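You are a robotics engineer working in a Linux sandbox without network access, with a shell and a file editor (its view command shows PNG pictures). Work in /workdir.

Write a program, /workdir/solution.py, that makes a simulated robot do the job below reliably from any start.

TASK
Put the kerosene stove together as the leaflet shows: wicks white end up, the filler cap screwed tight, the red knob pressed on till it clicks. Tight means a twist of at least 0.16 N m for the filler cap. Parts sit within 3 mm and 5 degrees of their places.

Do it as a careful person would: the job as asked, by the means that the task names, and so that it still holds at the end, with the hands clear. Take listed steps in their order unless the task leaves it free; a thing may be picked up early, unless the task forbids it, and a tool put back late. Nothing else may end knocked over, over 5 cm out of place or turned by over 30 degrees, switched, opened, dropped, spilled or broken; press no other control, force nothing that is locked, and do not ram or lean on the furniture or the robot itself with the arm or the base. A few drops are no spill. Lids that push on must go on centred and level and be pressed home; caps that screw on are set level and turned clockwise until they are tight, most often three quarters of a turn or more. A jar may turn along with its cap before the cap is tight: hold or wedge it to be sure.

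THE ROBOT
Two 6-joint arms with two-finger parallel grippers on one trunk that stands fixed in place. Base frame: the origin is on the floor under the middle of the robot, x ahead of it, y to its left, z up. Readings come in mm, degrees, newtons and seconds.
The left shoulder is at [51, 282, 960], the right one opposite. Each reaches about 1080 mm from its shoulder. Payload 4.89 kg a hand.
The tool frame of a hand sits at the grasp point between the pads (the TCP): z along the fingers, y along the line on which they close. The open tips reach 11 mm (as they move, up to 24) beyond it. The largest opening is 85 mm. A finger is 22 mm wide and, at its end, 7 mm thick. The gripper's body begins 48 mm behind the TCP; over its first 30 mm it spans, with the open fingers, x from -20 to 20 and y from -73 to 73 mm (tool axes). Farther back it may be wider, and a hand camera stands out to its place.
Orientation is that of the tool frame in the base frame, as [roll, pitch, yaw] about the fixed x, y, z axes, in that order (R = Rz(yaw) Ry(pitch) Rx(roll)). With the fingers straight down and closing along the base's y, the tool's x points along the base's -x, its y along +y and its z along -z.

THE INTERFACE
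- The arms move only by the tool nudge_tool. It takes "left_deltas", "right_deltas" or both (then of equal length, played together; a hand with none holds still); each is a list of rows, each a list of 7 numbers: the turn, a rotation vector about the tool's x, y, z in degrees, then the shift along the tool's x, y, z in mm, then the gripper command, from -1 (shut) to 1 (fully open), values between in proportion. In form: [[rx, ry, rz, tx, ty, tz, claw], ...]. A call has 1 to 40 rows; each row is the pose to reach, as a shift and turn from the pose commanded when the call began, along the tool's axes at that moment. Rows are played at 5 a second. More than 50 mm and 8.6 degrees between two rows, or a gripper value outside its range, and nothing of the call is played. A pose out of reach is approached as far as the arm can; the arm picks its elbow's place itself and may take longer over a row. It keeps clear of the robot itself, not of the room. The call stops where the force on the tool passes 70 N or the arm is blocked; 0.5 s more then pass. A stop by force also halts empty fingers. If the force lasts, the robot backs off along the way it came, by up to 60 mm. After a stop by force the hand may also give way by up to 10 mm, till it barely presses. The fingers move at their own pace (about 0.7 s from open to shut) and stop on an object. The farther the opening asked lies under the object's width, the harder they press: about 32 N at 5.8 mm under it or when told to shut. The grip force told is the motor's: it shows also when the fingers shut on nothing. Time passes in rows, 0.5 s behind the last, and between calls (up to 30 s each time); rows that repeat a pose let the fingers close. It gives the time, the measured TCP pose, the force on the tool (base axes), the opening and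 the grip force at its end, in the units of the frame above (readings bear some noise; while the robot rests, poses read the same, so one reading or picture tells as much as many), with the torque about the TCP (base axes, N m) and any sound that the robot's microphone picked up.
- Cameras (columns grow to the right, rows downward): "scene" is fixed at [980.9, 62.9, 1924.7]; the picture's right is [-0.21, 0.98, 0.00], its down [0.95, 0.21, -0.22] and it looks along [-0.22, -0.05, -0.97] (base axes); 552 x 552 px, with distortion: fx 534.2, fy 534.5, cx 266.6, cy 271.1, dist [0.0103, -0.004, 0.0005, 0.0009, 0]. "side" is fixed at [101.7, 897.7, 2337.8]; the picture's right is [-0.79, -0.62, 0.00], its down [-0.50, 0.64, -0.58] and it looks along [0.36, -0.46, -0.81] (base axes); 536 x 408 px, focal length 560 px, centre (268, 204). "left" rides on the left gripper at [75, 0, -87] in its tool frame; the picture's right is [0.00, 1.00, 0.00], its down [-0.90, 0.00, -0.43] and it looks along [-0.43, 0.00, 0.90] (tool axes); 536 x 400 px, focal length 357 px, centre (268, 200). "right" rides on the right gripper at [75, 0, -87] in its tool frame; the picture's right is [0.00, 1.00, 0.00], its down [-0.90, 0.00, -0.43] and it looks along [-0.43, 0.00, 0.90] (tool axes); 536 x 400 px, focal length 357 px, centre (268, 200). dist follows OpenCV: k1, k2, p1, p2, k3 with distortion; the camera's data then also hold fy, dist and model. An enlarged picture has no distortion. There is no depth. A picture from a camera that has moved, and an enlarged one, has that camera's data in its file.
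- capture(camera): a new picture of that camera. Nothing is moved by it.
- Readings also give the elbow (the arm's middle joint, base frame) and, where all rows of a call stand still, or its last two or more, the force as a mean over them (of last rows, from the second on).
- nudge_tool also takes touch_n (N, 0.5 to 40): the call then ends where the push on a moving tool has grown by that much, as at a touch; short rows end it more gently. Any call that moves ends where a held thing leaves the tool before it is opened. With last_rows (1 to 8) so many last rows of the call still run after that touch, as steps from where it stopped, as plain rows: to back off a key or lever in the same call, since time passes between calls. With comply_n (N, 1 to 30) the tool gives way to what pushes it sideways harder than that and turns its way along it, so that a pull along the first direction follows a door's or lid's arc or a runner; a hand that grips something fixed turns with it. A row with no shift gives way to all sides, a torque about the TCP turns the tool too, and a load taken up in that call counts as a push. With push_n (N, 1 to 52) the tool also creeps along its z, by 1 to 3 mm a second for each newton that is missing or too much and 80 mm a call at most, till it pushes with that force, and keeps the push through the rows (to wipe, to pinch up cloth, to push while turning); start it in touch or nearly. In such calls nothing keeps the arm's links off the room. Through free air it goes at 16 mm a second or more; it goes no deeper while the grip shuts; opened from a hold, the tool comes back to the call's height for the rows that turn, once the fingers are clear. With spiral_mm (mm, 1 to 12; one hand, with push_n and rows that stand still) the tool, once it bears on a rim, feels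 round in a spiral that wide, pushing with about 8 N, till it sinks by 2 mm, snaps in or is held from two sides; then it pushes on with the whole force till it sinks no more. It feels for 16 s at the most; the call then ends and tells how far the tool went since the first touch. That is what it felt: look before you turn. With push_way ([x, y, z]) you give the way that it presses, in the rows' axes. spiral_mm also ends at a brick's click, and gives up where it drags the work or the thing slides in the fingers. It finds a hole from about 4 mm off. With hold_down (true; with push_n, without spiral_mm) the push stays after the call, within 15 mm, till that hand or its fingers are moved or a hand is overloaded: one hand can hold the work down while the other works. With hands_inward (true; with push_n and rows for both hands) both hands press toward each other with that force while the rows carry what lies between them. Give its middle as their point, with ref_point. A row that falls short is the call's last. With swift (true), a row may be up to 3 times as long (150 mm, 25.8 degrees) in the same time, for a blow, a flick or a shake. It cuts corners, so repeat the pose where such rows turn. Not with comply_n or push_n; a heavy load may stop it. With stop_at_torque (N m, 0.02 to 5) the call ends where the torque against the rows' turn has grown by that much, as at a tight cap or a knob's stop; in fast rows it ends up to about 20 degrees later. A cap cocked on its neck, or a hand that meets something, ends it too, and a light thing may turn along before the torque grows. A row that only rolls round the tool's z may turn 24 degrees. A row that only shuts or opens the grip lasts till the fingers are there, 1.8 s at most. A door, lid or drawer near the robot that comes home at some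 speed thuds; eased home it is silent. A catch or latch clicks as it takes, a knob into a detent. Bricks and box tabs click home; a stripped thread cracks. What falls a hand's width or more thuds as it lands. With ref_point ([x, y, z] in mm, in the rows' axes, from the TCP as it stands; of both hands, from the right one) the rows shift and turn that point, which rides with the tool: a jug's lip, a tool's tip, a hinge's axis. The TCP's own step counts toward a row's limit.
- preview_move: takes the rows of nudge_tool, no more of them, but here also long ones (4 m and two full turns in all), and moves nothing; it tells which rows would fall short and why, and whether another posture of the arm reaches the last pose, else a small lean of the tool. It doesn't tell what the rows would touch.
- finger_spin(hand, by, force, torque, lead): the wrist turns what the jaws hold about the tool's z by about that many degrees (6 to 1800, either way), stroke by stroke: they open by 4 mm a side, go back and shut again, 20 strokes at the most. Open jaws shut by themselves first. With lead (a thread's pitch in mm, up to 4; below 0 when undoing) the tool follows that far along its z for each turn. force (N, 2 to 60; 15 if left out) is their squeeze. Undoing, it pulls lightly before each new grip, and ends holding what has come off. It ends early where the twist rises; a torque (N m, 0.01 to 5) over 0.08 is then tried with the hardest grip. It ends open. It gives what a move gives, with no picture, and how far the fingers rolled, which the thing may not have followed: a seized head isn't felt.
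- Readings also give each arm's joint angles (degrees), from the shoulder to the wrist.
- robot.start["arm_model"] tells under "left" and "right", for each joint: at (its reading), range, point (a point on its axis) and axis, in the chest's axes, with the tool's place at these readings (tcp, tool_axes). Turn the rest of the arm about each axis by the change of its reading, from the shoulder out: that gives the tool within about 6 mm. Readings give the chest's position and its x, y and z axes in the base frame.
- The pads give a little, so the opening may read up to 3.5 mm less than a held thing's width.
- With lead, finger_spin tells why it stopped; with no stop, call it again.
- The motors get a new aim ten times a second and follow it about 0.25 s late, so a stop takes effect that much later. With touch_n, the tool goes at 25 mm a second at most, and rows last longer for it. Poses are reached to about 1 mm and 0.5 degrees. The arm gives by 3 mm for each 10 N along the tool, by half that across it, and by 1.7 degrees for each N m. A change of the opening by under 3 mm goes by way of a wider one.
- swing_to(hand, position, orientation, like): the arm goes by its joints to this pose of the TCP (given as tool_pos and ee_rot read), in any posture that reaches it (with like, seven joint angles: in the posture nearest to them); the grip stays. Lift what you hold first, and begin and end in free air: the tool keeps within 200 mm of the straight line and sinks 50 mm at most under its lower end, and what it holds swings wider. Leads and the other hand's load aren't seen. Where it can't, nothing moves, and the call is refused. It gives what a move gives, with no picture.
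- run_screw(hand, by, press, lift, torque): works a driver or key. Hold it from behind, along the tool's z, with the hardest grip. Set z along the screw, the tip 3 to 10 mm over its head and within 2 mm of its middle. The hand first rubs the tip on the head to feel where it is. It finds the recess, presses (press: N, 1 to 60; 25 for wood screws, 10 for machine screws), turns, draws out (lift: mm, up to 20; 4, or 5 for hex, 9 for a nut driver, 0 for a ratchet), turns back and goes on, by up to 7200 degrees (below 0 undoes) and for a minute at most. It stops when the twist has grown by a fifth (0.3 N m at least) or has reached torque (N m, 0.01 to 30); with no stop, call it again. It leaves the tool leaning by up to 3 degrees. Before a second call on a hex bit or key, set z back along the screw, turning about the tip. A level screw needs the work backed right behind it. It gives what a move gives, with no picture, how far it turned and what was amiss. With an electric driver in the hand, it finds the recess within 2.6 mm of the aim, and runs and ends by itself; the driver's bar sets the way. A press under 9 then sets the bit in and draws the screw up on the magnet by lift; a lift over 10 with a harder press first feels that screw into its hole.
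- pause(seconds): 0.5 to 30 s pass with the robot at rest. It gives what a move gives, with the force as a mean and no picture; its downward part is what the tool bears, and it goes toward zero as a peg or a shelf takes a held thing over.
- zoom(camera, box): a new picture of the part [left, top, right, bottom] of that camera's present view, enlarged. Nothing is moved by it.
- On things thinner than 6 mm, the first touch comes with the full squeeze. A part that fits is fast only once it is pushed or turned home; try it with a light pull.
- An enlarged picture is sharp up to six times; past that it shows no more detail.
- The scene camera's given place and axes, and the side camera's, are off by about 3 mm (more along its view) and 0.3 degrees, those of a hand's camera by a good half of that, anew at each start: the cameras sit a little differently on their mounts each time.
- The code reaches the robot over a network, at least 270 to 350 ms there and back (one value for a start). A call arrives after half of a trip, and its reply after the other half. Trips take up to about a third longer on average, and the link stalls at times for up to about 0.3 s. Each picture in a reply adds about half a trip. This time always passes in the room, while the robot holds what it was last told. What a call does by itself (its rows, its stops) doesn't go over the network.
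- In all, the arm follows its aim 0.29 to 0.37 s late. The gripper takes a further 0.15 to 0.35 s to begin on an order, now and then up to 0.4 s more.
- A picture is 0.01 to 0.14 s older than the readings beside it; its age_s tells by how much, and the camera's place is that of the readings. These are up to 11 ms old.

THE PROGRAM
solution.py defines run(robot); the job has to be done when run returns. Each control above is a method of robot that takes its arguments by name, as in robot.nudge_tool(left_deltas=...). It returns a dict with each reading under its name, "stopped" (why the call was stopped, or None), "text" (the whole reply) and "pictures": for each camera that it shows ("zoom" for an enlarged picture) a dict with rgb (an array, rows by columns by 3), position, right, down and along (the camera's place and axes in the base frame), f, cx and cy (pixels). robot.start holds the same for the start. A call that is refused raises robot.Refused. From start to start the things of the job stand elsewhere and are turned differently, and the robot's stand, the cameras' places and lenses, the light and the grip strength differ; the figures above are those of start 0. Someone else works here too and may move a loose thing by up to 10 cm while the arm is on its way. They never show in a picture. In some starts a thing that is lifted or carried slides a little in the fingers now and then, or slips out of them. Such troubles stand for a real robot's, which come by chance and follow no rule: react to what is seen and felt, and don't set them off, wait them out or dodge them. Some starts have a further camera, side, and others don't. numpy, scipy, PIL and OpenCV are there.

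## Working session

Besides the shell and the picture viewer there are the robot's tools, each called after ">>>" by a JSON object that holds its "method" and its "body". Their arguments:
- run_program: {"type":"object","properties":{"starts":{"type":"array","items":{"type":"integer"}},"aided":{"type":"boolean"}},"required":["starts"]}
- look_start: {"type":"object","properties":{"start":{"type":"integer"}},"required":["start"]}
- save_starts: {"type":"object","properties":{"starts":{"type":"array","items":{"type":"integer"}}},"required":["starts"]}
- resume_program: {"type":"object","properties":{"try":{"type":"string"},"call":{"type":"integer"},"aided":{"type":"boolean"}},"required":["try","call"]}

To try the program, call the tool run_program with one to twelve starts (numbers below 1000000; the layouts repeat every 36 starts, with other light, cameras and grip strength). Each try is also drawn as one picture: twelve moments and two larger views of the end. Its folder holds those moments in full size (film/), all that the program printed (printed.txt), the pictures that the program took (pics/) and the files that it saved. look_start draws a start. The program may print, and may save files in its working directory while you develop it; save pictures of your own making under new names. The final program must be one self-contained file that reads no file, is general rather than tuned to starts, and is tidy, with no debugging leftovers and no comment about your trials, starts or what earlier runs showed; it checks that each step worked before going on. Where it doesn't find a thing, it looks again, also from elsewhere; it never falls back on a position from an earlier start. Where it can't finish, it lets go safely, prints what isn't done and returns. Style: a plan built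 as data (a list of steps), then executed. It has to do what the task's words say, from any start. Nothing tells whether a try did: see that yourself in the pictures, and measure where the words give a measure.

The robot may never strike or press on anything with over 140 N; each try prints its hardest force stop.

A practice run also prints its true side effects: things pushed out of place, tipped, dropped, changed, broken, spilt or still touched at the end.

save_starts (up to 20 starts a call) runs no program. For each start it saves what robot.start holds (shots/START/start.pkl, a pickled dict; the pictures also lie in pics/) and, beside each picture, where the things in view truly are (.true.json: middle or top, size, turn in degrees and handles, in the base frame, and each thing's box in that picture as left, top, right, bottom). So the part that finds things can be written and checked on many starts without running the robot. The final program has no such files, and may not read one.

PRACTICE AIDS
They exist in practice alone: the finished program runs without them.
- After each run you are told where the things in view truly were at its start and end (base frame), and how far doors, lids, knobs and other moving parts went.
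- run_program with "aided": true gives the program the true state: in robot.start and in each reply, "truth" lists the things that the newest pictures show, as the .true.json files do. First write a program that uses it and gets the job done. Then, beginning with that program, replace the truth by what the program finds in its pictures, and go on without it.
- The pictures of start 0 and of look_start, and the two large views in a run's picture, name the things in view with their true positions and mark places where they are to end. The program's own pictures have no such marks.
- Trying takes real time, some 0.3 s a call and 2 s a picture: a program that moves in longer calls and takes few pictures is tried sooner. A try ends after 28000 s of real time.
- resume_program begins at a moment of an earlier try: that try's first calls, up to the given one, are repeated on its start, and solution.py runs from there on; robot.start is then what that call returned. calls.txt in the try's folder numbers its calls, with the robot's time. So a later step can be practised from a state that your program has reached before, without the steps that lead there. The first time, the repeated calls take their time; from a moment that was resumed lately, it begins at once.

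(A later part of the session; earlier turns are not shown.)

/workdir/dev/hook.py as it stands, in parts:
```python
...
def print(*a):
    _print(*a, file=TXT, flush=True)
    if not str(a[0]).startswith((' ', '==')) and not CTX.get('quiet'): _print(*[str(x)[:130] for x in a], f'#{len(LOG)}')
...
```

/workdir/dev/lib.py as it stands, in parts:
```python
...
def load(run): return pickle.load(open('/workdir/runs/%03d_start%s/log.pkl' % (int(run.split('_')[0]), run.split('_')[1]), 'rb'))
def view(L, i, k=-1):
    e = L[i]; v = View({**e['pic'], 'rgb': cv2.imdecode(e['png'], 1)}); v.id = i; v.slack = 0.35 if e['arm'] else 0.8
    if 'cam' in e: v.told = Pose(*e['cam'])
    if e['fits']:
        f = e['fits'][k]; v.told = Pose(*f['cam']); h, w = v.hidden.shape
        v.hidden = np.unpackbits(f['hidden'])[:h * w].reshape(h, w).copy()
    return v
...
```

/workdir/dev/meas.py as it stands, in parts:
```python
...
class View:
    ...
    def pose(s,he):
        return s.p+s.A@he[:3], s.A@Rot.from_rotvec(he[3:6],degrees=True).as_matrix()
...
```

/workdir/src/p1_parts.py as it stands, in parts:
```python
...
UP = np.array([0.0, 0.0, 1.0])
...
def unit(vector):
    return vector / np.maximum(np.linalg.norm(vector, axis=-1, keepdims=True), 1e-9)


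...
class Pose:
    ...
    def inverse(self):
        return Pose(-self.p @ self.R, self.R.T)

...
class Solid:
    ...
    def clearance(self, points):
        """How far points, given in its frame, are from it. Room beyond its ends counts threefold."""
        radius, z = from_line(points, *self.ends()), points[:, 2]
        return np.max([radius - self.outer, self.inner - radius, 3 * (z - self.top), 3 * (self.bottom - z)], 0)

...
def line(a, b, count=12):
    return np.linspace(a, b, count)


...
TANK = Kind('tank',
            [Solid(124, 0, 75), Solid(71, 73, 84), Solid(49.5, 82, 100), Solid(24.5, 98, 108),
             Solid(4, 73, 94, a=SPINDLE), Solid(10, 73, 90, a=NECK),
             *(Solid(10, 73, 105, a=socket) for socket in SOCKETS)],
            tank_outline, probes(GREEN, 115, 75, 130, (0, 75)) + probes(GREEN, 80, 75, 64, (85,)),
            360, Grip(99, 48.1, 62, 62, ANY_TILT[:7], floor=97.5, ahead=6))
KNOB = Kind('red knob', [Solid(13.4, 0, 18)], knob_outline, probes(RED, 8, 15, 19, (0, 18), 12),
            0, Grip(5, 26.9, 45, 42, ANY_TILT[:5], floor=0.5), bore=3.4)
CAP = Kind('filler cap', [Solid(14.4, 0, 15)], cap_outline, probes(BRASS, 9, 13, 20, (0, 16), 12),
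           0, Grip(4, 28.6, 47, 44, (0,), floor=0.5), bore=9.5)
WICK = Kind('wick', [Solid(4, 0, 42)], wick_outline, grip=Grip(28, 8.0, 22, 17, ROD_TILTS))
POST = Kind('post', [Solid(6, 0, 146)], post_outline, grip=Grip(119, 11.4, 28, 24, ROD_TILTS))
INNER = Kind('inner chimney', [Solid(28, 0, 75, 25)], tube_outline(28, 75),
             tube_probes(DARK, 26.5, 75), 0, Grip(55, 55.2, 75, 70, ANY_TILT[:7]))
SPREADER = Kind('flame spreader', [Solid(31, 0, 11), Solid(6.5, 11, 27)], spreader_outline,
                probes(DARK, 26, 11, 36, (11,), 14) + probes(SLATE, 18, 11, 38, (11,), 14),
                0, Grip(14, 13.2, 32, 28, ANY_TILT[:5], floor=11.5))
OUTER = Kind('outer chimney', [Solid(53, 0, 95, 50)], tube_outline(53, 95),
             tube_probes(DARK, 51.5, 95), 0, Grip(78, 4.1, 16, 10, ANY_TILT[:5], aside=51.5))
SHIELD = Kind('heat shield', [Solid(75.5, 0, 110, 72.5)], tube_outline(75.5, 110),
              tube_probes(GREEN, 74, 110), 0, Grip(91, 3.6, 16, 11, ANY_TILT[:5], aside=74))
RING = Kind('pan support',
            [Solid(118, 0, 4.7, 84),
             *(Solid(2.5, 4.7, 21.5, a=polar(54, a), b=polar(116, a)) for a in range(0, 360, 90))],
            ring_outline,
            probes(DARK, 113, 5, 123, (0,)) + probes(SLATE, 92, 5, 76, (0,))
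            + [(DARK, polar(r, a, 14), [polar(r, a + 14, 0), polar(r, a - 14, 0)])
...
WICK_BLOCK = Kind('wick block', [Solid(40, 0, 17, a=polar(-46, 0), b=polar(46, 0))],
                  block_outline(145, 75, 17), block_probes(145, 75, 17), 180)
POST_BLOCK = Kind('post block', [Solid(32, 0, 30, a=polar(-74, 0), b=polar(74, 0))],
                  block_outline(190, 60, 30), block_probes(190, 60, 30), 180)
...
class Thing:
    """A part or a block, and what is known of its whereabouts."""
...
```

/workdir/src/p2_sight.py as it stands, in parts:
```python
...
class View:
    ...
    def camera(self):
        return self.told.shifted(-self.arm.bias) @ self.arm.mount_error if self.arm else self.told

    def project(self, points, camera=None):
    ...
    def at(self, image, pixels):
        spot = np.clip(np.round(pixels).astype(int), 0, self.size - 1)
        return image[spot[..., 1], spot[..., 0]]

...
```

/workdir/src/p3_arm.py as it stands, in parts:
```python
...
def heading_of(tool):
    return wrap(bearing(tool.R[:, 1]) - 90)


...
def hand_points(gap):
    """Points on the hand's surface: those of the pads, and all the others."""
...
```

```bash
cd /workdir; cat dev/hook.py; cat dev/lib.py; cat dev/lv.py; cat dev/stat.py; cat dev/inject.py
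```

```text
# ===== practice logging (not part of the final program) =====
import pickle, time, traceback, re
np.set_printoptions(suppress=True, precision=1, linewidth=200)
TXT = open('log.txt', 'w'); _print = print
def print(*a):
    _print(*a, file=TXT, flush=True)
    if not str(a[0]).startswith((' ', '==')) and not CTX.get('quiet'): _print(*[str(x)[:130] for x in a], f'#{len(LOG)}')
LOG = []; T0 = time.time(); CTX = {'step': '', 'calls': 0}
def _f(p): return f'[{p.p[0]:.1f} {p.p[1]:.1f} {p.p[2]:.1f} lean {p.lean:.1f} yaw {p.yaw:.1f}]'
def _extra(rep):
    extra = [l[:260] for l in rep['text'].split('\n') if l and not l.startswith(('left_', 'right_', 'time_s', 'chest', 'left joints', 'right joints'))]
    return re.sub(r'stopped in row (\d+) .{0,14} the force on the tool changed by as much as was asked[^|]*', r'TOUCH@\1', ' | '.join(extra))
class Spy:
    def __init__(self, robot): self.r = robot; self.start = robot.start; self.Refused = robot.Refused
    def __getattr__(self, name):
        def call(**k):
            rep = getattr(self.r, name)(**k); CTX['calls'] += 1; CTX['truth'] = rep.get('truth')
            if name in ('nudge_tool', 'finger_spin'):
                h = k.get('hand') or ('left' if 'left_deltas' in k else 'right'); rows = k.get(h + '_deltas', [])
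                g = {x: y for x, y in k.items() if not x.endswith('deltas') and x not in ('push_way', 'hand')}
                print(f"   {CTX['calls']}{h[0]} t{rep['time_s']:.0f} n{len(rows)} {np.array(rep[h + '_tool_pos'])} F{np.array(rep[h + '_force'])} g{rep[h + '_finger_gap']}/{rep[h + '_grip_force']:.0f} {g or ''} {_extra(rep)}")
            return rep
        return call
_vinit = View.__init__
def vinit(self, picture, arm=None):
    _vinit(self, picture, arm); self.id = len(LOG)
    ok, jpg = cv2.imencode('.png', self.rgb)
    LOG.append(dict(truth=CTX.get('truth'), step=CTX['step'], png=jpg, pic={k: v for k, v in picture.items() if k != 'rgb'}, arm=arm and arm.name, fits=[], cam=(self.camera.p, self.camera.R),
                    things=[(t.kind.name, t.pose.p, t.pose.R) for t in (CTX['job'].things if 'job' in CTX else []) if t.known], tool=arm and (arm.pose.p, arm.pose.R, arm.opening)))
View.__init__ = vinit
_support = Match.support
def support(self, pose):
    s = _support(self, pose); n = 0
    for v in self.views:
        pix = np.vstack([np.zeros((0, 2))] + [t[2] for t in Match(self.kind, [v], self.others).traces(pose)]).astype('f4'); n += len(pix)
        LOG[v.id]['fits'].append(dict(kind=self.kind.name, p=pose.p, R=pose.R, s=s, views=[w.id for w in self.views], hidden=np.packbits(v.hidden), cam=(v.camera.p, v.camera.R), pix=pix))
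    line = f'   see {self.kind.name} {[v.id for v in self.views]} {s:.2f}/{n} {_f(pose)}'
    if line != CTX.get('last'): print(line)
    CTX['last'] = line
    return s
Match.support = support
_guesses = Survey.guesses
def guesses(self, kind, others):
    r = _guesses(self, kind, others); print(f'   survey {kind.name}', [p.p[:2].astype(int).tolist() for p in r]); return r
Survey.guesses = guesses
def wrapm(name, after):
    f = getattr(Job, name)
    def g(self, *a, **k):
        r = f(self, *a, **k); after(self, r, *a, **k); return r
    setattr(Job, name, g)
wrapm('calibrate', lambda j, r, arm: print('  CAL', arm.name, arm.bias, arm.mount_error.p, rotation_vector(arm.mount_error.R).round(2).tolist(), _f(j.tank.pose), 'scene', j.scene_error))
wrapm('grasp', lambda j, r, t, *a, **k: print('  GRASP', t.kind.name, r.name, f'head {heading_of(r.pose):.0f} tilt {180-r.pose.lean:.0f} gap {r.opening} hold', t.place.p))
wrapm('sits', lambda j, r, arm, t: print('  SITS', t.kind.name, r, t.pose.p - j.seat_pose(t.seat).p, f'lean {t.pose.lean:.1f}'))
wrapm('lead', lambda j, r, t, look, tile: print('  LEAD', len(LOG) - 1, tile[:2], f'{r[0]:.2f}', r[1] and _f(r[1])))
def _truth(t):
    c = [x for x in CTX.get('truth') or [] if t.kind.name in x['name']]
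    if not c: return ''
    x = min(c, key=lambda x: np.linalg.norm(x['centre'] - t.middle)); return f"err {t.middle - x['centre']} tilt {x['tilt']}"
wrapm('seek', lambda j, r, t: print('found', t.kind.name, 'on', t.on and t.on.kind.name, t.middle.astype(int), f'lean {t.pose.lean:.0f} to {bearing(t.pose.R[:, 2]):.0f}', _truth(t)))
wrapm('put', lambda j, r, arm, on, place: print('put on', on and on.kind.name, _f(place)))
_measure = Job.measure
def measure(self, thing, views, *a, **k):
    arm = thing.held; b = thing.place
    r = _measure(self, thing, views, *a, **k)
    if arm:
        pv = b.inverse()([0, 0, 15]); d = thing.place(pv) - b(pv); w = rotation_vector(thing.place.R @ b.R.T)
        print('  HELD', thing.kind.name, r, 'slid', d, 'turn', w, 'BIG' * int(np.abs(d).max() > 2.5 or np.abs(w[:2]).max() > 4))
    return r
Job.measure = measure
_attempt = Job.attempt
def attempt(self, step):
    CTX['step'] = step.title; CTX['job'] = self
    if CTX.get('dump'): pickle.dump(LOG, open('log.pkl', 'wb'))
    print(f'== {step.title} ({time.time() - T0:.0f}s real, call {CTX["calls"]})')
    return _attempt(self, step)
Job.attempt = attempt
_run = run
def run(robot):
    try:
        _run(Spy(robot))
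    except Exception:
        _print(traceback.format_exc()[-1200:])
    pickle.dump(LOG, open('log.pkl', 'wb'))
    print(f'END {time.time() - T0:.0f}s real')
import pickle, glob, sys
exec(''.join(open(f'/workdir/src/{f}').read() for f in ('p1_parts.py', 'p2_sight.py', 'p3_arm.py', 'p4_bench.py', 'p5_job.py')))
np.set_printoptions(suppress=True, precision=2, linewidth=200)
def load(run): return pickle.load(open('/workdir/runs/%03d_start%s/log.pkl' % (int(run.split('_')[0]), run.split('_')[1]), 'rb'))
def view(L, i, k=-1):
    e = L[i]; v = View({**e['pic'], 'rgb': cv2.imdecode(e['png'], 1)}); v.id = i; v.slack = 0.35 if e['arm'] else 0.8
    if 'cam' in e: v.told = Pose(*e['cam'])
    if e['fits']:
        f = e['fits'][k]; v.told = Pose(*f['cam']); h, w = v.hidden.shape
        v.hidden = np.unpackbits(f['hidden'])[:h * w].reshape(h, w).copy()
    return v
def pose_of(L, i, k=-1): f = L[i]['fits'][k]; return Pose(f['p'], f['R'])
def draw(match, pose, s=1.5):
    ims = []
    for v in match.views:
        im = cv2.resize(v.rgb, None, fx=s, fy=s, interpolation=cv2.INTER_CUBIC)
        for t in Match(match.kind, [v], match.others).traces(pose):
            for p in t[2]: cv2.circle(im, tuple(int(x) for x in np.round(((p + .5) * s - .5) * 16)), 14, (0, 255, 255), -1, cv2.LINE_AA, 4)
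        ims.append(im)
    return ims
def sheet(ims, cols=3, name='/tmp/v.png', scale=1):
    H = max(i.shape[0] for i in ims); W = max(i.shape[1] for i in ims)
    out = np.zeros((-(-len(ims) // cols) * H, min(cols, len(ims)) * W, 3), np.uint8)
    for k, im in enumerate(ims):
        y, x = k // cols * H, k % cols * W; out[y:y + im.shape[0], x:x + im.shape[1]] = im
    cv2.imwrite(name, cv2.resize(out, None, fx=scale, fy=scale, interpolation=cv2.INTER_AREA)[..., ::-1])
def fitshape(make, par, views, pose, floor=-np.inf, reaches=(1.2, 0.8, 0.5, 0.4), free=(1, 1, 0, 0, 0, 0), fixed=()):
    """make(par) -> outline function with a constant number of points."""
    names = [n for n in par if n not in fixed]; x0 = np.array([par[n] for n in names], float); x = np.r_[np.zeros(6), x0]; free = np.array(free)
    def pts(x, v):
        P = moved(pose, x[:6] * free, pose.p); C = make({**par, **dict(zip(names, x[6:]))})(pose.inverse()(v.camera.p))
        return P(np.vstack(C)), P(np.vstack(C) + .1 * unit(np.vstack([np.gradient(c, axis=0) for c in C])))
    for reach in reaches:
        obs = []
        for v in views:
            a, b = pts(x, v); pix = v.project(a); n = unit(v.project(b) - pix)[:, ::-1] * [1, -1]
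            o, g = v.nearest_edges(pix, n, max(1.5, reach * v.scale(pose.p))); g &= v.shows(pix) & (a[:, 2] > floor)
            obs.append((v, pix + o[:, None] * n, n, g))
        res = lambda x: np.concatenate([((v.project(pts(x, v)[0]) - e) * n).sum(1)[g] / v.scale(pose.p) * 3 for v, e, n, g in obs] + [0.3 * (x[6:] - x0), 0.01 * x[:6]])
        x = least_squares(res, x, loss='cauchy', f_scale=reach, max_nfev=30).x
    par = {**par, **dict(zip(names, x[6:].round(2).tolist()))}; P = moved(pose, x[:6] * free, pose.p)
    m = Match(Kind('k', [], make(par)), views, floor)
    print(par, P.p, f'lean {P.lean:.1f} yaw {P.yaw:.1f} support', [round(Match(m.kind, [v], floor).support(P), 2) for v in views])
    return draw(m, P, 1.2)
# view log pictures: lv.py RUN ids(py expr) [cols] [scale] [raw]
import sys, pickle, glob, cv2, numpy as np
run = sys.argv[1]
d = '/workdir/runs/%03d_start%s' % (int(run.split('_')[0]), run.split('_')[1])
L = pickle.load(open(d + '/log.pkl', 'rb'))
ids = eval(sys.argv[2]); ids = [ids] if isinstance(ids, int) else list(ids)
cols = int(sys.argv[3]) if len(sys.argv) > 3 else 2
sc = float(sys.argv[4]) if len(sys.argv) > 4 else 1.5
raw = len(sys.argv) > 5
ims = []
for i in ids:
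    e = L[i]; im = cv2.imdecode(e['png'], 1)[..., ::-1].copy()
    h, w = im.shape[:2]; s = sc * 536 / w
    im = cv2.resize(im, None, fx=s, fy=s, interpolation=cv2.INTER_CUBIC)
    txt = f"{i % len(L)} {e['arm']} "
    last = {}
    for f in e['fits']: last[f['kind']] = f
    for n, f in enumerate(last.values()):
        txt += f"{f['kind'][:6]} {f['s']:.2f} "
        if raw: continue
        col = [(0, 255, 255), (255, 0, 255), (0, 255, 0)][n % 3]
        for p in f['pix']:
            cv2.circle(im, tuple(int(v) for v in np.round(((p + .5) * s - .5) * 16)), 16, col, -1, cv2.LINE_AA, 4)
    if last and not raw:
        hid = np.unpackbits(f['hidden'])[:h * w].reshape(h, w)
        cs, _ = cv2.findContours(cv2.resize(hid, im.shape[1::-1], interpolation=cv2.INTER_NEAREST), cv2.RETR_LIST, cv2.CHAIN_APPROX_SIMPLE)
        cv2.drawContours(im, cs, -1, (255, 128, 0), 1)
    cv2.putText(im, txt, (4, 14), 0, 0.5, (0, 0, 0), 3); cv2.putText(im, txt, (4, 14), 0, 0.5, (255, 255, 255), 1)
    ims.append(im)
H = max(i.shape[0] for i in ims); W = max(i.shape[1] for i in ims)
rows = -(-len(ims) // cols); out = np.zeros((rows * H, min(cols, len(ims)) * W, 3), np.uint8)
for k, im in enumerate(ims):
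    y, x = k // cols * H, k % cols * W; out[y:y + im.shape[0], x:x + im.shape[1]] = im
cv2.imwrite('/tmp/v.png', out); print(out.shape)
import sys, glob, re, numpy as np, collections
S = collections.defaultdict(list); H = collections.defaultdict(list)
for d in sorted(glob.glob(f'/workdir/runs/{int(sys.argv[1]):03d}_start*')):
    L = open(d + '/log.txt').read().split('\n'); step = ''; notes = []
    for l in L:
        if l.startswith('=='): step = l[3:].split(' (')[0].split()[-2:]; step = ' '.join(step)
        m = re.match(r'  SITS (.*) (True|False) \[(.*)\] lean (.*)', l)
        if m: v = np.array(m[3].split(), float); S[m[1]].append([np.hypot(*v[:2]), abs(v[2]), float(m[4])])
        if 'spiral_mm' in l: notes.append(f'spiral({step})')
        if 'BIG' in l: notes.append('BIG(' + re.sub(r' +', ' ', l[7:-4]) + ')')
        if 'HELD' in l and 'False' in l: notes.append('unseen ' + step)
        if 'out of reach' in l: notes.append('reach ' + step)
        if 'left the tool' in l: notes.append('left ' + step)
        m = re.search(r'F\[(.*?)\]', l)
        if m and 'reach' not in step:
            f = np.linalg.norm(np.array(m[1].split(), float))
            if f > 12: notes.append(f'F{f:.0f}({step})')
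        m = re.match(r'   see (.*) \[[\d, ]*\] ([\d.]+)/(\d+)', l)
        if m and step not in ('the parts',): H[m[1]].append(float(m[2]))
        if l and not l.startswith((' ', '==', 'END', 'The stove', 'put on')): notes.append('!' + l[:110])
    print(d.split('/')[-1], (re.search(r'g[\d.]+/([1-9]\d)', '\n'.join(L)) or '??')[1], 'N', '; '.join(notes)[:int(sys.argv[2]) if len(sys.argv) > 2 else 600])
print('SITS max xy,z,lean:', {k: np.max(v, 0).round(1).tolist() for k, v in S.items()})
print('support min/5%:', {k: (min(v), round(float(np.percentile(v, 5)), 2)) for k, v in H.items()})

CTX['quiet'] = CTX['dump'] = True
CHANCE = {'wick': 0.75, 'post': 0.75}
def _run(robot):
    job = Job(robot); rng = np.random.default_rng(int(abs(robot.start['left_tool_pos'][0]) * 10) + SEED); done = set(); inner = robot.r
    class Dropper:
        def __getattr__(self, name): return getattr(inner, name)
        def nudge_tool(self, **k):
            for arm in job.arms:
                rows = k.get(arm.name + '_deltas'); t = arm.load
                if rows and t and t.seat and t not in done and flat(arm.aim.R @ rows[-1][3:6]) > 60:
                    done.add(t)
                    if rng.random() < CHANCE.get(t.kind.name, 0.75):
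                        n = int(rng.integers(0, len(rows))); wide = (t.kind.grip.width + 6) / 42.5 - 1
                        rows = rows[:n + 3] + [rows[min(n + 2, len(rows) - 1)]] * 3
                        rows = [r[:6] + [wide if i >= n else -1.0] for i, r in enumerate(rows)]
                        rows = (rows + [rows[-1][:6] + [-1.0]] * 5)[:40]
                        rep = dict(inner.nudge_tool(**{arm.name + '_deltas': rows})); print('DROP', t.kind.name, f'row {n}')
                        return rep
            return inner.nudge_tool(**k)
    robot.r = Dropper(); ok = bad = 0
    for index, step in enumerate(PLAN):
        if job.attempt(step): ok += 1; continue
        print('FAILED', step.title); _print('FAILED', step.title); bad += 1
        job.give_up()
        for t in job.things[1:]:
            if t.lost: job.things.remove(t)
        if index < 3 or job.tank.lost: return
    _print('steps', ok, 'failed', bad)
SEED = 0
```

```bash
cd /workdir; grep -n "hold\|met some\|TOUCH" runs/041_start10/log.txt | cut -c1-200 | tail -40; grep -n "" runs/041_start10/printed.txt | tail -20 | cut -c1-200
```

```text
133:  GRASP wick right head 11 tilt 43 gap 8.0 hold [20.1  0.  44.5]
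142:   47r t122 n26 [ 758.3 -198.1  776.3] F[-1.7  0.3  2.8] g7.4/44 {'touch_n': 3.0} TOUCH@9
182:  GRASP tank right head 22 tilt 0 gap 48.4 hold [  5.9  -0.  119.7]
230:   98r t266 n19 [ 716.8 -181.5  770.3] F[0.9 0.  0.9] g0.1/36 {'touch_n': 2} TOUCH@18
253:   110r t326 n18 [ 704.3 -169.3  771.4] F[-0.4  0.5  0.8] g0.1/36 {'touch_n': 2} TOUCH@18
277:   122r t386 n19 [ 687.5 -160.8  771.4] F[-0.4  0.3  0.2] g0.0/36 {'touch_n': 2} TOUCH@19
292:   134r t446 n19 [ 669.2 -151.1  771.4] F[ 0.3 -0.6  0.4] g0.3/34 {'touch_n': 2} TOUCH@18
349:   173r t542 n9 [ 670.3 -156.5  768.5] F[0.4 0.8 0.4] g21.8/0 {'touch_n': 4} TOUCH@9
351:put wick 1 in: the fingers met something above the wick
411:   199r t607 n9 [ 670.4 -156.   768.3] F[-0.2  0.  -0.2] g22.0/0 {'touch_n': 4} TOUCH@9
413:put wick 1 in: the fingers met something above the wick
457:   225r t670 n9 [ 672.4 -157.9  768.5] F[0.2 0.1 1.9] g21.9/0 {'touch_n': 4} TOUCH@8
459:put wick 1 in: the fingers met something above the wick
1:put on None [719.3 -172.4 744.0 lean 90.0 yaw 7.8] #25
2:found wick on None [ 730 -176  744] lean 91 to -19  #53
3:setup [ 730.5 -176.6  744.5] R 134.0 at -128 #53
4:dragged [ 714.7 -169.2  744.1] R 138.9 #56
5:dragged [ 698.  -160.9  744.6] R 145.8 #59
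6:dragged [ 680.2 -153.   744.3] R 155.8 #62
7:dragged [ 661.6 -145.4  744.8] R 168.4 #65
8:put wick 1 in: there is no way to grip the wick #68
9:put wick 1 in: the fingers met something above the wick #84
10:put wick 1 in: the fingers met something above the wick #100
11:put wick 1 in: the fingers met something above the wick #116
12:Not done: put wick 1 in; take the hands away #116
13:END 989s real #116
```

```bash
cd /workdir/dev; cat > /tmp/a.py <<'E'
import sys; sys.path.insert(0,'/workdir/dev')
from lib import *
L=load('41_10'); e=L[83]
K={k.name:k for k in (TANK,SHIELD,RING,WICK_BLOCK,POST_BLOCK,KNOB,CAP,SPREADER,OUTER,INNER,WICK,POST)}
things=[Thing(K[n],Pose(p,R)) for n,p,R in e['things']]
tool=Pose(*e['tool'][:2]); print(tool.p, 180-tool.lean, heading_of(tool))
for P in ([670.3,-156.5,768.5],[665,-154.5,762.6]):
    t=Pose(np.array(P),tool.R)
    pads,others=(t(p) for p in hand_points(22))
    print(P,'pad min z',pads[:,2].min())
    for th in things:
        for s in th.kind.solids:
            for nm,pts in (('pads',pads),('others',others)):
                c=s.clearance(th.pose.inverse()(pts))
                if c.min()<12: print('  ',th.kind.name,s.outer,nm,c.min().round(1),t.inverse()(pts[c.argmin()]), pts[c.argmin()])
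E
python /tmp/a.py; python lv.py 41_10 "[82,83]" 2 1.2 raw
```

```text
[ 690.3 -165.2  789. ] 19.996195553989963 -23.52380436961451
[670.3, -156.5, 768.5] pad min z 739.4398380395517
   tank 124 others 4.3 [-19.    44.67 -29.67] [ 701.55 -135.03  810.91]
   wick 4 pads 5.1 [-11. -11.  24.] [ 678.75 -162.41  741.82]
[665, -154.5, 762.6] pad min z 733.5398380395517
   tank 124 others 7.1 [-19.    48.33 -37.33] [ 696.85 -132.37  813.46]
   wick 4 pads 7.3 [11.  11.  16.2] [ 660.64 -135.47  751.5 ]
(480, 1286, 3)
```

```bash
cd /workdir/dev; grep -n "GRASP wick\|TOUCH\|slipped\|see wick \[[0-9]*\]" ../runs/041_start9/log.txt | cut -c1-160 | head -30; cat > /tmp/a.py <<'E'
import sys; sys.path.insert(0,'/workdir/dev')
from lib import *
for run in ('41_9','40_10'):
  L=load(run)
  for i,e in enumerate(L):
    if e['step'].startswith('put') and e['tool'] and e['tool'][0][2]<830:
        t=Pose(*e['tool'][:2]); print(run,i,t.p,'tilt',round(180-t.lean,1),'roll',np.degrees(np.arcsin(t.R[2,1])).round(1))
E
python /tmp/a.py
```

```text
122:   see wick [23] 0.79/42 [728.7 -193.5 745.0 lean 1.3 yaw 75.6]
127:  GRASP wick right head -4 tilt 38 gap 7.5 hold [17.3  0.  46.1]
131:   see wick [24] 0.97/35 [717.0 -14.4 881.6 lean 88.5 yaw -152.2]
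132:   see wick [24] 0.97/35 [717.0 -14.4 881.6 lean 88.5 yaw -152.1]
133:   see wick [24] 0.97/35 [717.0 -14.4 881.6 lean 88.5 yaw -152.2]
136:   47r t130 n25 [695.4  27.6 762.7] F[0.6 0.4 1. ] g7.5/39 {'touch_n': 3.0} TOUCH@18
238:   99l t284 n19 [697.    5.5 769.8] F[1.1 0.4 0.1] g0.1/32 {'touch_n': 2} TOUCH@18
278:   111l t347 n19 [686.   29.4 769.8] F[0.1 1.  0.6] g0.1/28 {'touch_n': 2} TOUCH@19
353:   see wick [62] 0.68/31 [696.9 34.4 743.6 lean 89.9 yaw -151.0]
357:   see wick [63] 0.79/58 [697.0 35.1 742.1 lean 86.4 yaw -156.3]
360:   133r t410 n9 [669.3  77.6 764.9] F[-0.1 -0.6  0.9] g22.0/0 {'touch_n': 4} TOUCH@9
363:  GRASP wick right head 119 tilt 58 gap 7.8 hold [ 7.7  0.  55.1]
367:put wick 1 in: the wick slipped out of the fingers
41_9 63 [656.3  97.5 787.1] tilt 61.3 roll -9.8
40_10 89 [613.6 -78.2 786.5] tilt 58.2 roll 0.2
```

```bash
cd /workdir/dev; cat ed.py; cat ../runs/041_start4/printed.txt | cut -c1-170; grep -n "see post \[[0-9]*, " ../runs/041_start4/log.txt | cut -c1-140 | awk '!s[$4$5$6]++' | head -30
```

```text
"""usage: from ed import *; with ed('p4') as e: e(old, new)"""
import glob
class ed:
    def __init__(s, n): s.p = glob.glob(f'/workdir/src/{n}*.py')[0] if not n.endswith('.py') else n; s.s = open(s.p).read()
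    def __enter__(s): return s
    def __exit__(s, t, *a):
        if t is None: open(s.p, 'w').write(s.s)
    def __call__(s, a, b):
        assert s.s.count(a) == 1, (s.s.count(a), a); s.s = s.s.replace(a, b)
    def span(s, a, b, new):
        i = s.s.index(a); j = s.s.index(b, i) if b else len(s.s); s.s = s.s[:i] + new + s.s[j:]
put on None [718.1 155.8 746.0 lean 90.0 yaw -172.6] #24
found post on None [ 732 -252  760] lean 88 to -84  #101
setup [ 732.7 -252.6  760.9] R 296.9 at -105 #101
put post 1 in: the post is not where it was expected #104
found post on None [ 721 -252  757] lean 87 to -84  #130
put post 1 in: the post is not where it was expected #133
found post on None [687  91 744] lean 90 to -115  #199
The stove is put together. #209
END 1844s real #209
142:   see post [24, 25, 26] 0.64/182 [718.0 156.7 746.4 lean 89.8 yaw -164.9]
207:   see post [49, 50, 51] 0.50/174 [716.8 156.6 749.8 lean 107.2 yaw 38.4]
241:   see post [52, 53, 54] 0.54/119 [695.4 206.6 750.4 lean 84.1 yaw 73.8]
274:   see post [55, 56, 57] 0.42/158 [708.0 371.8 784.9 lean 98.9 yaw 76.9]
323:   see post [67, 68, 69] 0.43/174 [718.1 157.7 742.7 lean 103.1 yaw 42.2]
355:   see post [70, 71, 72] 0.25/80 [671.3 29.7 746.7 lean 104.3 yaw 117.1]
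385:   see post [73, 74, 75] 0.61/54 [650.5 400.6 745.7 lean 93.4 yaw 34.4]
417:   see post [92, 93, 94] 0.39/182 [1119.8 170.2 749.9 lean 91.3 yaw -0.4]
444:   see post [95, 96, 97] 0.59/182 [725.3 -179.9 757.1 lean 87.8 yaw -10.6]
474:   see post [98, 99, 100] 0.65/182 [725.3 -180.0 758.2 lean 87.9 yaw -146.5]
508:   see post [101, 102, 103] 0.27/149 [725.8 -182.2 757.5 lean 89.9 yaw -173.1]
551:   see post [124, 125, 126] 0.46/125 [716.3 -194.0 791.1 lean 135.6 yaw 93.4]
581:   see post [127, 128, 129] 0.61/182 [724.6 -179.4 762.8 lean 90.3 yaw 8.7]
620:   see post [130, 131, 132] 0.53/98 [717.4 -209.8 754.6 lean 88.4 yaw -28.4]
674:   see post [153, 154, 155] 0.35/118 [705.6 -225.6 788.8 lean 117.7 yaw 114.6]
700:   see post [156, 157, 158] 0.55/73 [717.2 -198.2 752.3 lean 88.5 yaw -22.6]
730:   see post [159, 160, 161] 0.35/172 [647.7 24.6 752.0 lean 102.4 yaw -84.4]
777:   see post [171, 172, 173] 0.51/55 [717.6 -198.7 751.9 lean 98.7 yaw 93.7]
810:   see post [174, 175, 176] 0.24/94 [671.1 31.6 746.2 lean 99.1 yaw 85.0]
840:   see post [177, 178, 179] 0.27/98 [670.4 0.3 789.1 lean 132.8 yaw 146.5]
888:   see post [196, 197, 198] 0.47/174 [715.8 156.1 750.6 lean 105.3 yaw 38.9]
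905:   see post [199, 200, 201] 0.62/182 [718.2 156.9 745.3 lean 89.4 yaw -32.8]
956:   see post [205, 206] 0.83/103 [782.0 -63.4 857.7 lean 0.6 yaw -32.0]
964:   see post [207, 208] 0.79/96 [781.2 -63.5 814.7 lean 0.1 yaw -152.0]
965:   see post [207, 208] 0.82/96 [781.2 -63.4 815.7 lean 0.2 yaw -152.0]
```

```bash
cd /workdir/dev; python lv.py 41_4 "[98,99,100,199,200,201]" 3 0.9
```

```text
(720, 1446, 3)
```

View /tmp/v.png

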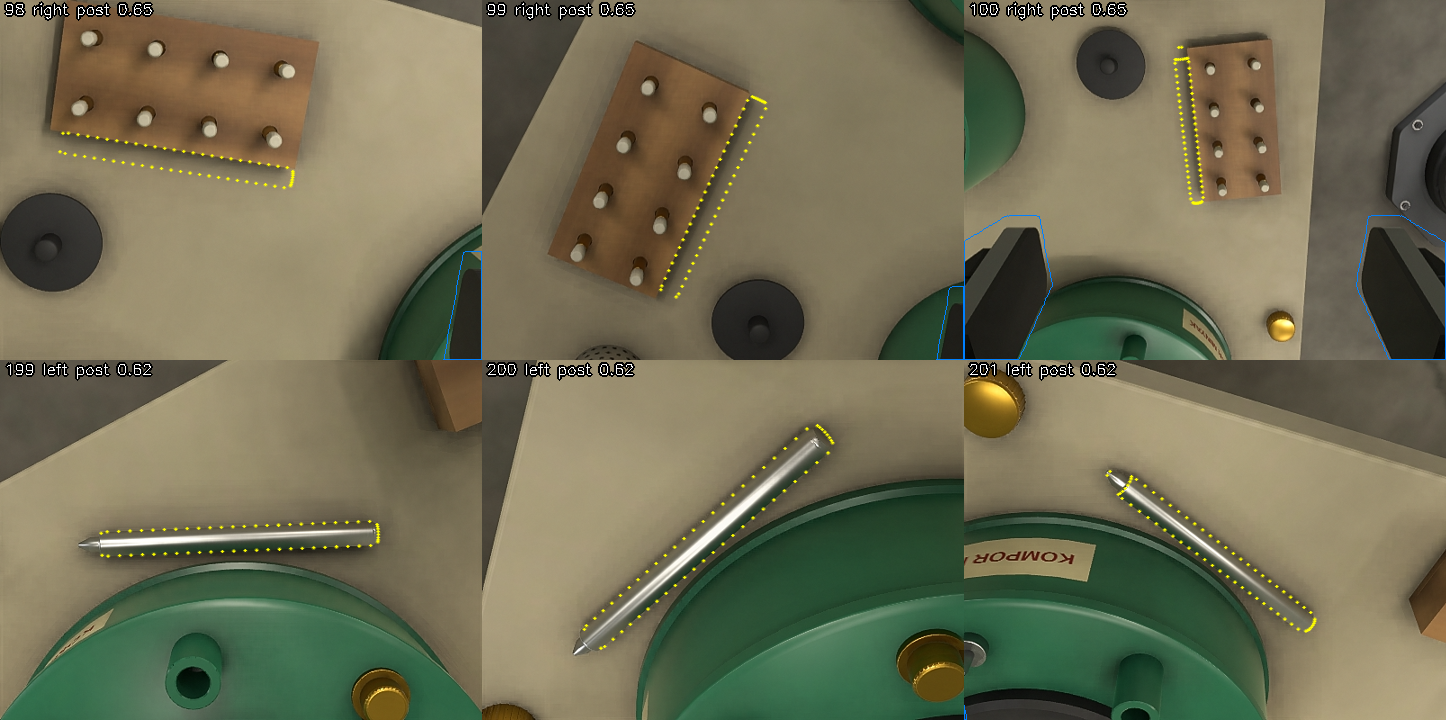

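```bash
cd /workdir; ls -la runs/*/log.pkl | awk '{print $5/1e6, $9}' | grep -E "02[0-2]_|03[3-9]_|04" | head -70; grep -l "found post on None" runs/*/printed.txt; grep -h "post slipped\|DROP post" runs/*/printed.txt | wc -l; grep -h "slipped" runs/02[3-9]*/printed.txt runs/03[0-28]*/printed.txt | sed 's/.*: the //; s/ #.*//' | sort | uniq -c
```

```text
7.72502 runs/004_start0/log.pkl
28.9616 runs/020_start11/log.pkl
27.5414 runs/020_start14/log.pkl
31.7625 runs/020_start15/log.pkl
31.9488 runs/020_start2/log.pkl
4.6053 runs/021_start0/log.pkl
4.40833 runs/021_start1/log.pkl
4.39216 runs/021_start16/log.pkl
9.26685 runs/021_start17/log.pkl
4.51267 runs/021_start18/log.pkl
4.15803 runs/021_start19/log.pkl
4.32432 runs/021_start2/log.pkl
4.44684 runs/021_start3/log.pkl
16.7222 runs/021_start9/log.pkl
29.9219 runs/022_start14/log.pkl
115.043 runs/032_start197/log.pkl
20.2012 runs/033_start0/log.pkl
22.1564 runs/033_start17/log.pkl
21.4402 runs/033_start22/log.pkl
38.5282 runs/033_start9/log.pkl
55.5777 runs/035_start14/log.pkl
43.9352 runs/035_start17/log.pkl
55.9563 runs/035_start22/log.pkl
48.2719 runs/035_start3/log.pkl
41.5331 runs/035_start5/log.pkl
51.4506 runs/035_start9/log.pkl
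62.9821 runs/036_start14/log.pkl
43.189 runs/036_start22/log.pkl
46.271 runs/036_start5/log.pkl
64.4928 runs/036_start8/log.pkl
28.1518 runs/037_start14/log.pkl
14.4914 runs/037_start15/log.pkl
13.1998 runs/037_start16/log.pkl
72.0919 runs/038_start197/log.pkl
63.3852 runs/038_start199/log.pkl
70.886 runs/038_start204/log.pkl
67.1358 runs/038_start205/log.pkl
74.6832 runs/038_start216/log.pkl
102.43 runs/038_start217/log.pkl
66.7593 runs/038_start218/log.pkl
65.426 runs/038_start219/log.pkl
67.7535 runs/038_start220/log.pkl
67.0658 runs/038_start221/log.pkl
71.2511 runs/038_start222/log.pkl
77.3804 runs/038_start223/log.pkl
47.5092 runs/039_start217/log.pkl
29.1646 runs/040_start0/log.pkl
11.5334 runs/040_start1/log.pkl
51.8549 runs/040_start10/log.pkl
77.3646 runs/040_start3/log.pkl
96.0866 runs/040_start4/log.pkl
93.2297 runs/040_start6/log.pkl
56.7827 runs/041_start10/log.pkl
92.0557 runs/041_start12/log.pkl
10.8674 runs/041_start13/log.pkl
11.483 runs/041_start2/log.pkl
104.219 runs/041_start3/log.pkl
123.734 runs/041_start4/log.pkl
10.7866 runs/041_start6/log.pkl
114.879 runs/041_start9/log.pkl
runs/041_start4/printed.txt
3
      2 filler cap slipped out of the fingers
      2 flame spreader slipped out of the fingers
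      3 heat shield slipped out of the fingers
      3 inner chimney slipped out of the fingers
      7 outer chimney slipped out of the fingers
      4 pan support slipped out of the fingers
      1 post slipped out of the fingers
      1 red knob slipped out of the fingers
      7 tank slipped out of the fingers
     12 wick slipped out of the fingers
```

```bash
cd /workdir; grep -A2 "slipped" runs/02[3-9]*/printed.txt runs/03[0-28]*/printed.txt | grep -v "^--\|put together\|END" | sed 's/runs.//; s/.printed.txt//; s/ out of the fingers//' | grep -v "tank" | cut -c1-140
```

```text
024_start11:set the heat shield on: the heat shield slipped #127
024_start11-found heat shield on None [792  80 875] lean 4 to -174  #147
024_start11:set the heat shield on: the heat shield slipped #151
024_start15:screw the filler cap on: the filler cap slipped #51
024_start15-put on None [937.8 -380.8 740.0 lean 0.0 yaw 0.0] #141
024_start2:put wick 5 in: the wick slipped #68
024_start2-found wick on wick block [ 779 -192  765] lean 0 to -150  #80
024_start2:put wick 5 in: the wick slipped #82
024_start2-found wick on None [ 794 -195  756] lean 91 to 88  #124
024_start2-put wick 5 in: the wick is not where it was expected #126
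024_start4:put wick 3 in: the wick slipped #51
024_start4-found wick on None [ 710 -208  760] lean 91 to 62  #75
024_start4-put wick 3 in: the fingers met something above the wick #77
024_start4:put wick 3 in: the wick slipped #88
024_start4-found wick on None [ 710 -215  760] lean 90 to 73  #112
024_start4-put on None [819.0 -198.0 744.0 lean 90.0 yaw -135.6] #115
024_start7:set the outer chimney on: the outer chimney slipped #113
024_start8:put wick 2 in: the wick slipped #63
024_start8-found wick on wick block [ 727 -173  765] lean 11 to -76  #75
024_start8:set the inner chimney on: the inner chimney slipped #126
024_start8:set the flame spreader on: the flame spreader slipped #143
024_start8:lay the pan support on: the pan support slipped #208
024_start8-lay the pan support on: the pan support is not where it was expected #215
025_start2:set the outer chimney on: the outer chimney slipped #122
025_start2-found outer chimney on None [1122 -444  792] lean 90 to -165  #143
025_start2-put on None [896.8 -432.0 740.0 lean 0.0 yaw -72.9] #149
025_start2:set the outer chimney on: the outer chimney slipped #150
025_start8:set the outer chimney on: the outer chimney slipped #112
025_start8-found outer chimney on None [1121 -294  792] lean 90 to -172  #136
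025_start8-set the outer chimney on: the outer chimney is not where it was expected #141
025_start8:set the heat shield on: the heat shield slipped #185
029_start20:put wick 8 in: the wick slipped #92
029_start20-found wick on wick block [ 808 -279  765] lean 1 to 138  #104
029_start36:put wick 2 in: the wick slipped #60
029_start36-found wick on None [ 619 -244  742] lean 85 to 91  #84
029_start36-put wick 6 in: the flame spreader seems to have been moved #113
029_start36:put wick 6 in: the wick slipped #124
029_start36-found wick on None [ 687 -197  760] lean 85 to 166  #148
029_start36-put wick 7 in: the fingers met something above the wick #159
029_start36:set the flame spreader on: the flame spreader slipped #213
029_start36:set the outer chimney on: the outer chimney slipped #230
029_start40:put wick 7 in: the wick slipped #79
029_start40-found wick on None [ 714 -290  761] lean 92 to -61  #127
029_start40-lay the pan support on: the pan support is not where it was expected #206
029_start40:lay the pan support on: the pan support slipped #212
029_start40:lay the pan support on: the pan support slipped #218
029_start45:set the outer chimney on: the outer chimney slipped #110
029_start45-set the outer chimney on: the outer chimney is not where it was expected #118
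030_start187:set the inner chimney on: the inner chimney slipped #116
030_start187:put post 2 in: the post slipped #170
030_start187-found post on post block [675 311 817] lean 0 to 3  #178
030_start188:put wick 8 in: the wick slipped #101
030_start188-found wick on wick block [ 791 -220  765] lean 0 to 114  #113
032_start192:press the red knob on: the red knob slipped #39
032_start192:set the inner chimney on: the inner chimney slipped #122
032_start194:set the outer chimney on: the outer chimney slipped #125
032_start197:screw the filler cap on: the filler cap slipped #34
032_start197-screw the filler cap on: the filler cap does not go onto its seat #60
032_start197-put on None [710.6 -50.9 740.0 lean 0.0 yaw 0.0] #61
038_start197:put wick 3 in: the wick slipped #58
038_start197-found wick on wick block [ 777 -136  765] lean 0 to 15  #70
038_start217:put wick 2 in: the wick slipped #63
038_start217-put wick 2 in: the wick is not found #200
038_start217-Not done: put wick 2 in; put wick 3 in; put wick 4 in; put wick 5 in; put wick 6 in; put wick 7 in; put wick 8 in; set the inne
038_start221:lay the pan support on: the pan support slipped #157
```

```bash
cd /workdir/dev; cat > /tmp/a.py <<'E'
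import sys; sys.path.insert(0,'/workdir/dev')
from lib import *
def shine(views,pose):
    out=[]
    for v in views:
        across=unit(np.cross(pose.R[:,2],v.camera.p-pose.p))
        pts=pose(line(10*UP,130*UP))[:,None]+np.linspace(-10,10,21)[:,None]*across
        g=np.log(v.at(v.tones,v.project(pts)))[...,2]*2
        out.append(np.median(g[:,6:15].max(1)-g[:,[0,-1]].max(1)))
    return np.round(out,2)
for run in ('41_4','40_4','40_6','41_12','41_3','40_3'):
  L=load(run); done=set()
  for i,e in enumerate(L):
    fs=[f for f in e['fits'] if f['kind']=='post' and len(f['views'])==3 and f['views'][0]==i]
    if fs:
        f=max(fs,key=lambda f:f['s']); P=Pose(f['p'],f['R']); vs=[view(L,j) for j in f['views']]
        print(run,f['views'],round(f['s'],2),P(POST.middle).round(0),round(P.lean),shine(vs,P))
  del L
E
python /tmp/a.py
```

```text
41_4 [24, 25, 26] 0.68 [686.  91. 747.] 90 [0.89 0.8  0.63]
41_4 [49, 50, 51] 0.51 [693.  91. 728.] 107 [0.9  0.83 0.58]
41_4 [52, 53, 54] 0.55 [701. 279. 758.] 84 [-0.2  -0.2  -0.15]
41_4 [55, 56, 57] 0.58 [702. 278. 749.] 85 [-0.19 -0.22 -0.19]
41_4 [67, 68, 69] 0.58 [689.  91. 737.] 97 [0.83 0.83 0.61]
41_4 [70, 71, 72] 0.3 [722. -14. 720.] 108 [-0.05 -0.05 -0.02]
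41_4 [73, 74, 75] 0.82 [646. 339. 740.] 90 [-0.33 -0.73 -0.8 ]
41_4 [92, 93, 94] 0.52 [1114.  239.  751.] 90 [ 0.   -0.01 -0.01]
41_4 [95, 96, 97] 0.83 [ 721. -251.  753.] 90 [-0.11 -0.    0.08]
41_4 [98, 99, 100] 0.66 [ 733. -256.  761.] 89 [-0.09 -0.11 -0.11]
41_4 [101, 102, 103] 0.77 [ 723. -252.  752.] 93 [-0.12 -0.35 -0.33]
41_4 [124, 125, 126] 0.46 [ 728. -244.  739.] 136 [-0.21 -0.22 -0.15]
41_4 [127, 128, 129] 0.64 [ 721. -253.  757.] 87 [-0.1  -0.05  0.09]
41_4 [130, 131, 132] 0.69 [ 723. -273.  756.] 89 [-0.15 -0.37 -0.08]
41_4 [153, 154, 155] 0.48 [ 725. -272.  752.] 97 [-0.14 -0.37 -0.3 ]
41_4 [156, 157, 158] 0.68 [ 724. -269.  754.] 90 [-0.15 -0.36 -0.27]
41_4 [159, 160, 161] 0.42 [690.  97. 735.] 79 [0.92 0.82 0.57]
41_4 [171, 172, 173] 0.53 [ 729. -270.  740.] 99 [-0.21 -0.29 -0.26]
41_4 [174, 175, 176] 0.33 [731.  -2. 727.] 106 [-0.01  0.01 -0.03]
41_4 [177, 178, 179] 0.27 [713. -32. 740.] 133 [ 0.17 -0.33 -0.05]
41_4 [196, 197, 198] 0.77 [687.  91. 745.] 90 [0.83 0.81 0.71]
41_4 [199, 200, 201] 0.62 [687.  91. 746.] 89 [0.83 0.79 0.7 ]
40_4 [24, 25, 26] 0.71 [983. 136. 747.] 90 [-0.03 -0.1   0.13]
40_4 [49, 50, 51] 0.49 [1122.  243.  741.] 97 [-0.02 -0.02 -0.  ]
40_4 [52, 53, 54] 0.54 [1105.  401.  748.] 89 [-0.01  0.   -0.  ]
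40_4 [55, 56, 57] 0.41 [983. 132. 757.] 72 [-0.15 -0.02 -0.  ]
40_4 [67, 68, 69] 0.56 [1114.  248.  750.] 88 [-0.01 -0.01 -0.01]
40_4 [70, 71, 72] 0.51 [1102.  404.  752.] 84 [-0.01 -0.01 -0.01]
40_4 [73, 74, 75] 0.71 [989. 130. 748.] 101 [-0.11  0.06  0.01]
40_4 [92, 93, 94] 0.36 [1160.  178.  808.] 29 [0.01 0.01 0.01]
40_4 [95, 96, 97] 0.34 [1174.  172.  778.] 122 [ 0.01 -0.    0.04]
40_4 [98, 99, 100] 0.66 [706. 274. 733.] 90 [-0.18 -0.17 -0.28]
40_4 [131, 132, 133] 0.48 [1152.  591.  788.] 61 [0.03 0.04 0.02]
40_4 [134, 135, 136] 0.41 [ 735. -269.  725.] 144 [-0.13 -0.15 -0.26]
40_4 [137, 138, 139] 0.39 [ 730. -262.  736.] 36 [-0.13 -0.17 -0.24]
40_4 [156, 157, 158] 0.36 [1173.  173.  779.] 123 [0.01 0.01 0.01]
40_4 [159, 160, 161] 0.53 [1114.  533.  723.] 107 [-0.02  0.01 -0.02]
40_4 [162, 163, 164] 0.57 [1128.  242.  734.] 102 [-0.01 -0.01 -0.01]
40_6 [26, 27, 28] 0.63 [995.  70. 743.] 91 [-0.08 -0.2   0.44]
40_6 [51, 52, 53] 0.42 [1165.  266.  808.] 30 [-0.    0.01  0.01]
40_6 [54, 55, 56] 0.22 [757.  61. 730.] 142 [-0.03 -0.12 -0.02]
40_6 [57, 58, 59] 0.31 [777. -33. 725.] 153 [-0.26  0.03 -0.16]
40_6 [69, 70, 71] 0.41 [1199.  258.  742.] 95 [-0.01  0.   -0.05]
40_6 [72, 73, 74] 0.22 [770.  87. 743.] 127 [-0.07 -0.04  0.04]
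40_6 [75, 76, 77] 0.55 [915. -33. 792.] 45 [-0.02  0.01 -0.  ]
40_6 [94, 95, 96] 0.34 [1166.  265.  808.] 32 [-0.01  0.01  0.  ]
40_6 [97, 98, 99] 0.52 [1123.  334.  749.] 89 [-0.   -0.02 -0.02]
40_6 [100, 101, 102] 0.49 [1121.  333.  752.] 86 [ 0.   -0.01 -0.01]
40_6 [133, 134, 135] 0.46 [1126.  491.  742.] 92 [-0.   -0.01 -0.01]
40_6 [136, 137, 138] 0.5 [1152.  513.  711.] 135 [0.31 0.25 0.61]
40_6 [139, 140, 141] 0.83 [ 758. -237.  754.] 89 [-0.13 -0.41 -0.26]
40_6 [158, 159, 160] 0.35 [1165.  265.  808.] 31 [-0.01  0.01  0.  ]
40_6 [161, 162, 163] 0.76 [748. 363. 767.] 90 [-0.1  -0.44 -0.32]
40_6 [164, 165, 166] 0.35 [868. -90. 716.] 61 [-0.21 -0.01 -0.21]
```

```bash
cd /workdir/dev; python lv.py 40_4 "[24,25,26]" 3 0.8 raw; cp /tmp/v.png /tmp/v1.png; python lv.py 40_6 "[26,27,28]" 3 0.8 raw; python -c "
import cv2,numpy as np
cv2.imwrite('/tmp/v.png',np.vstack([cv2.imread('/tmp/v1.png'),cv2.imread('/tmp/v.png')]))"
```

```text
(320, 1287, 3)
(320, 1287, 3)
```

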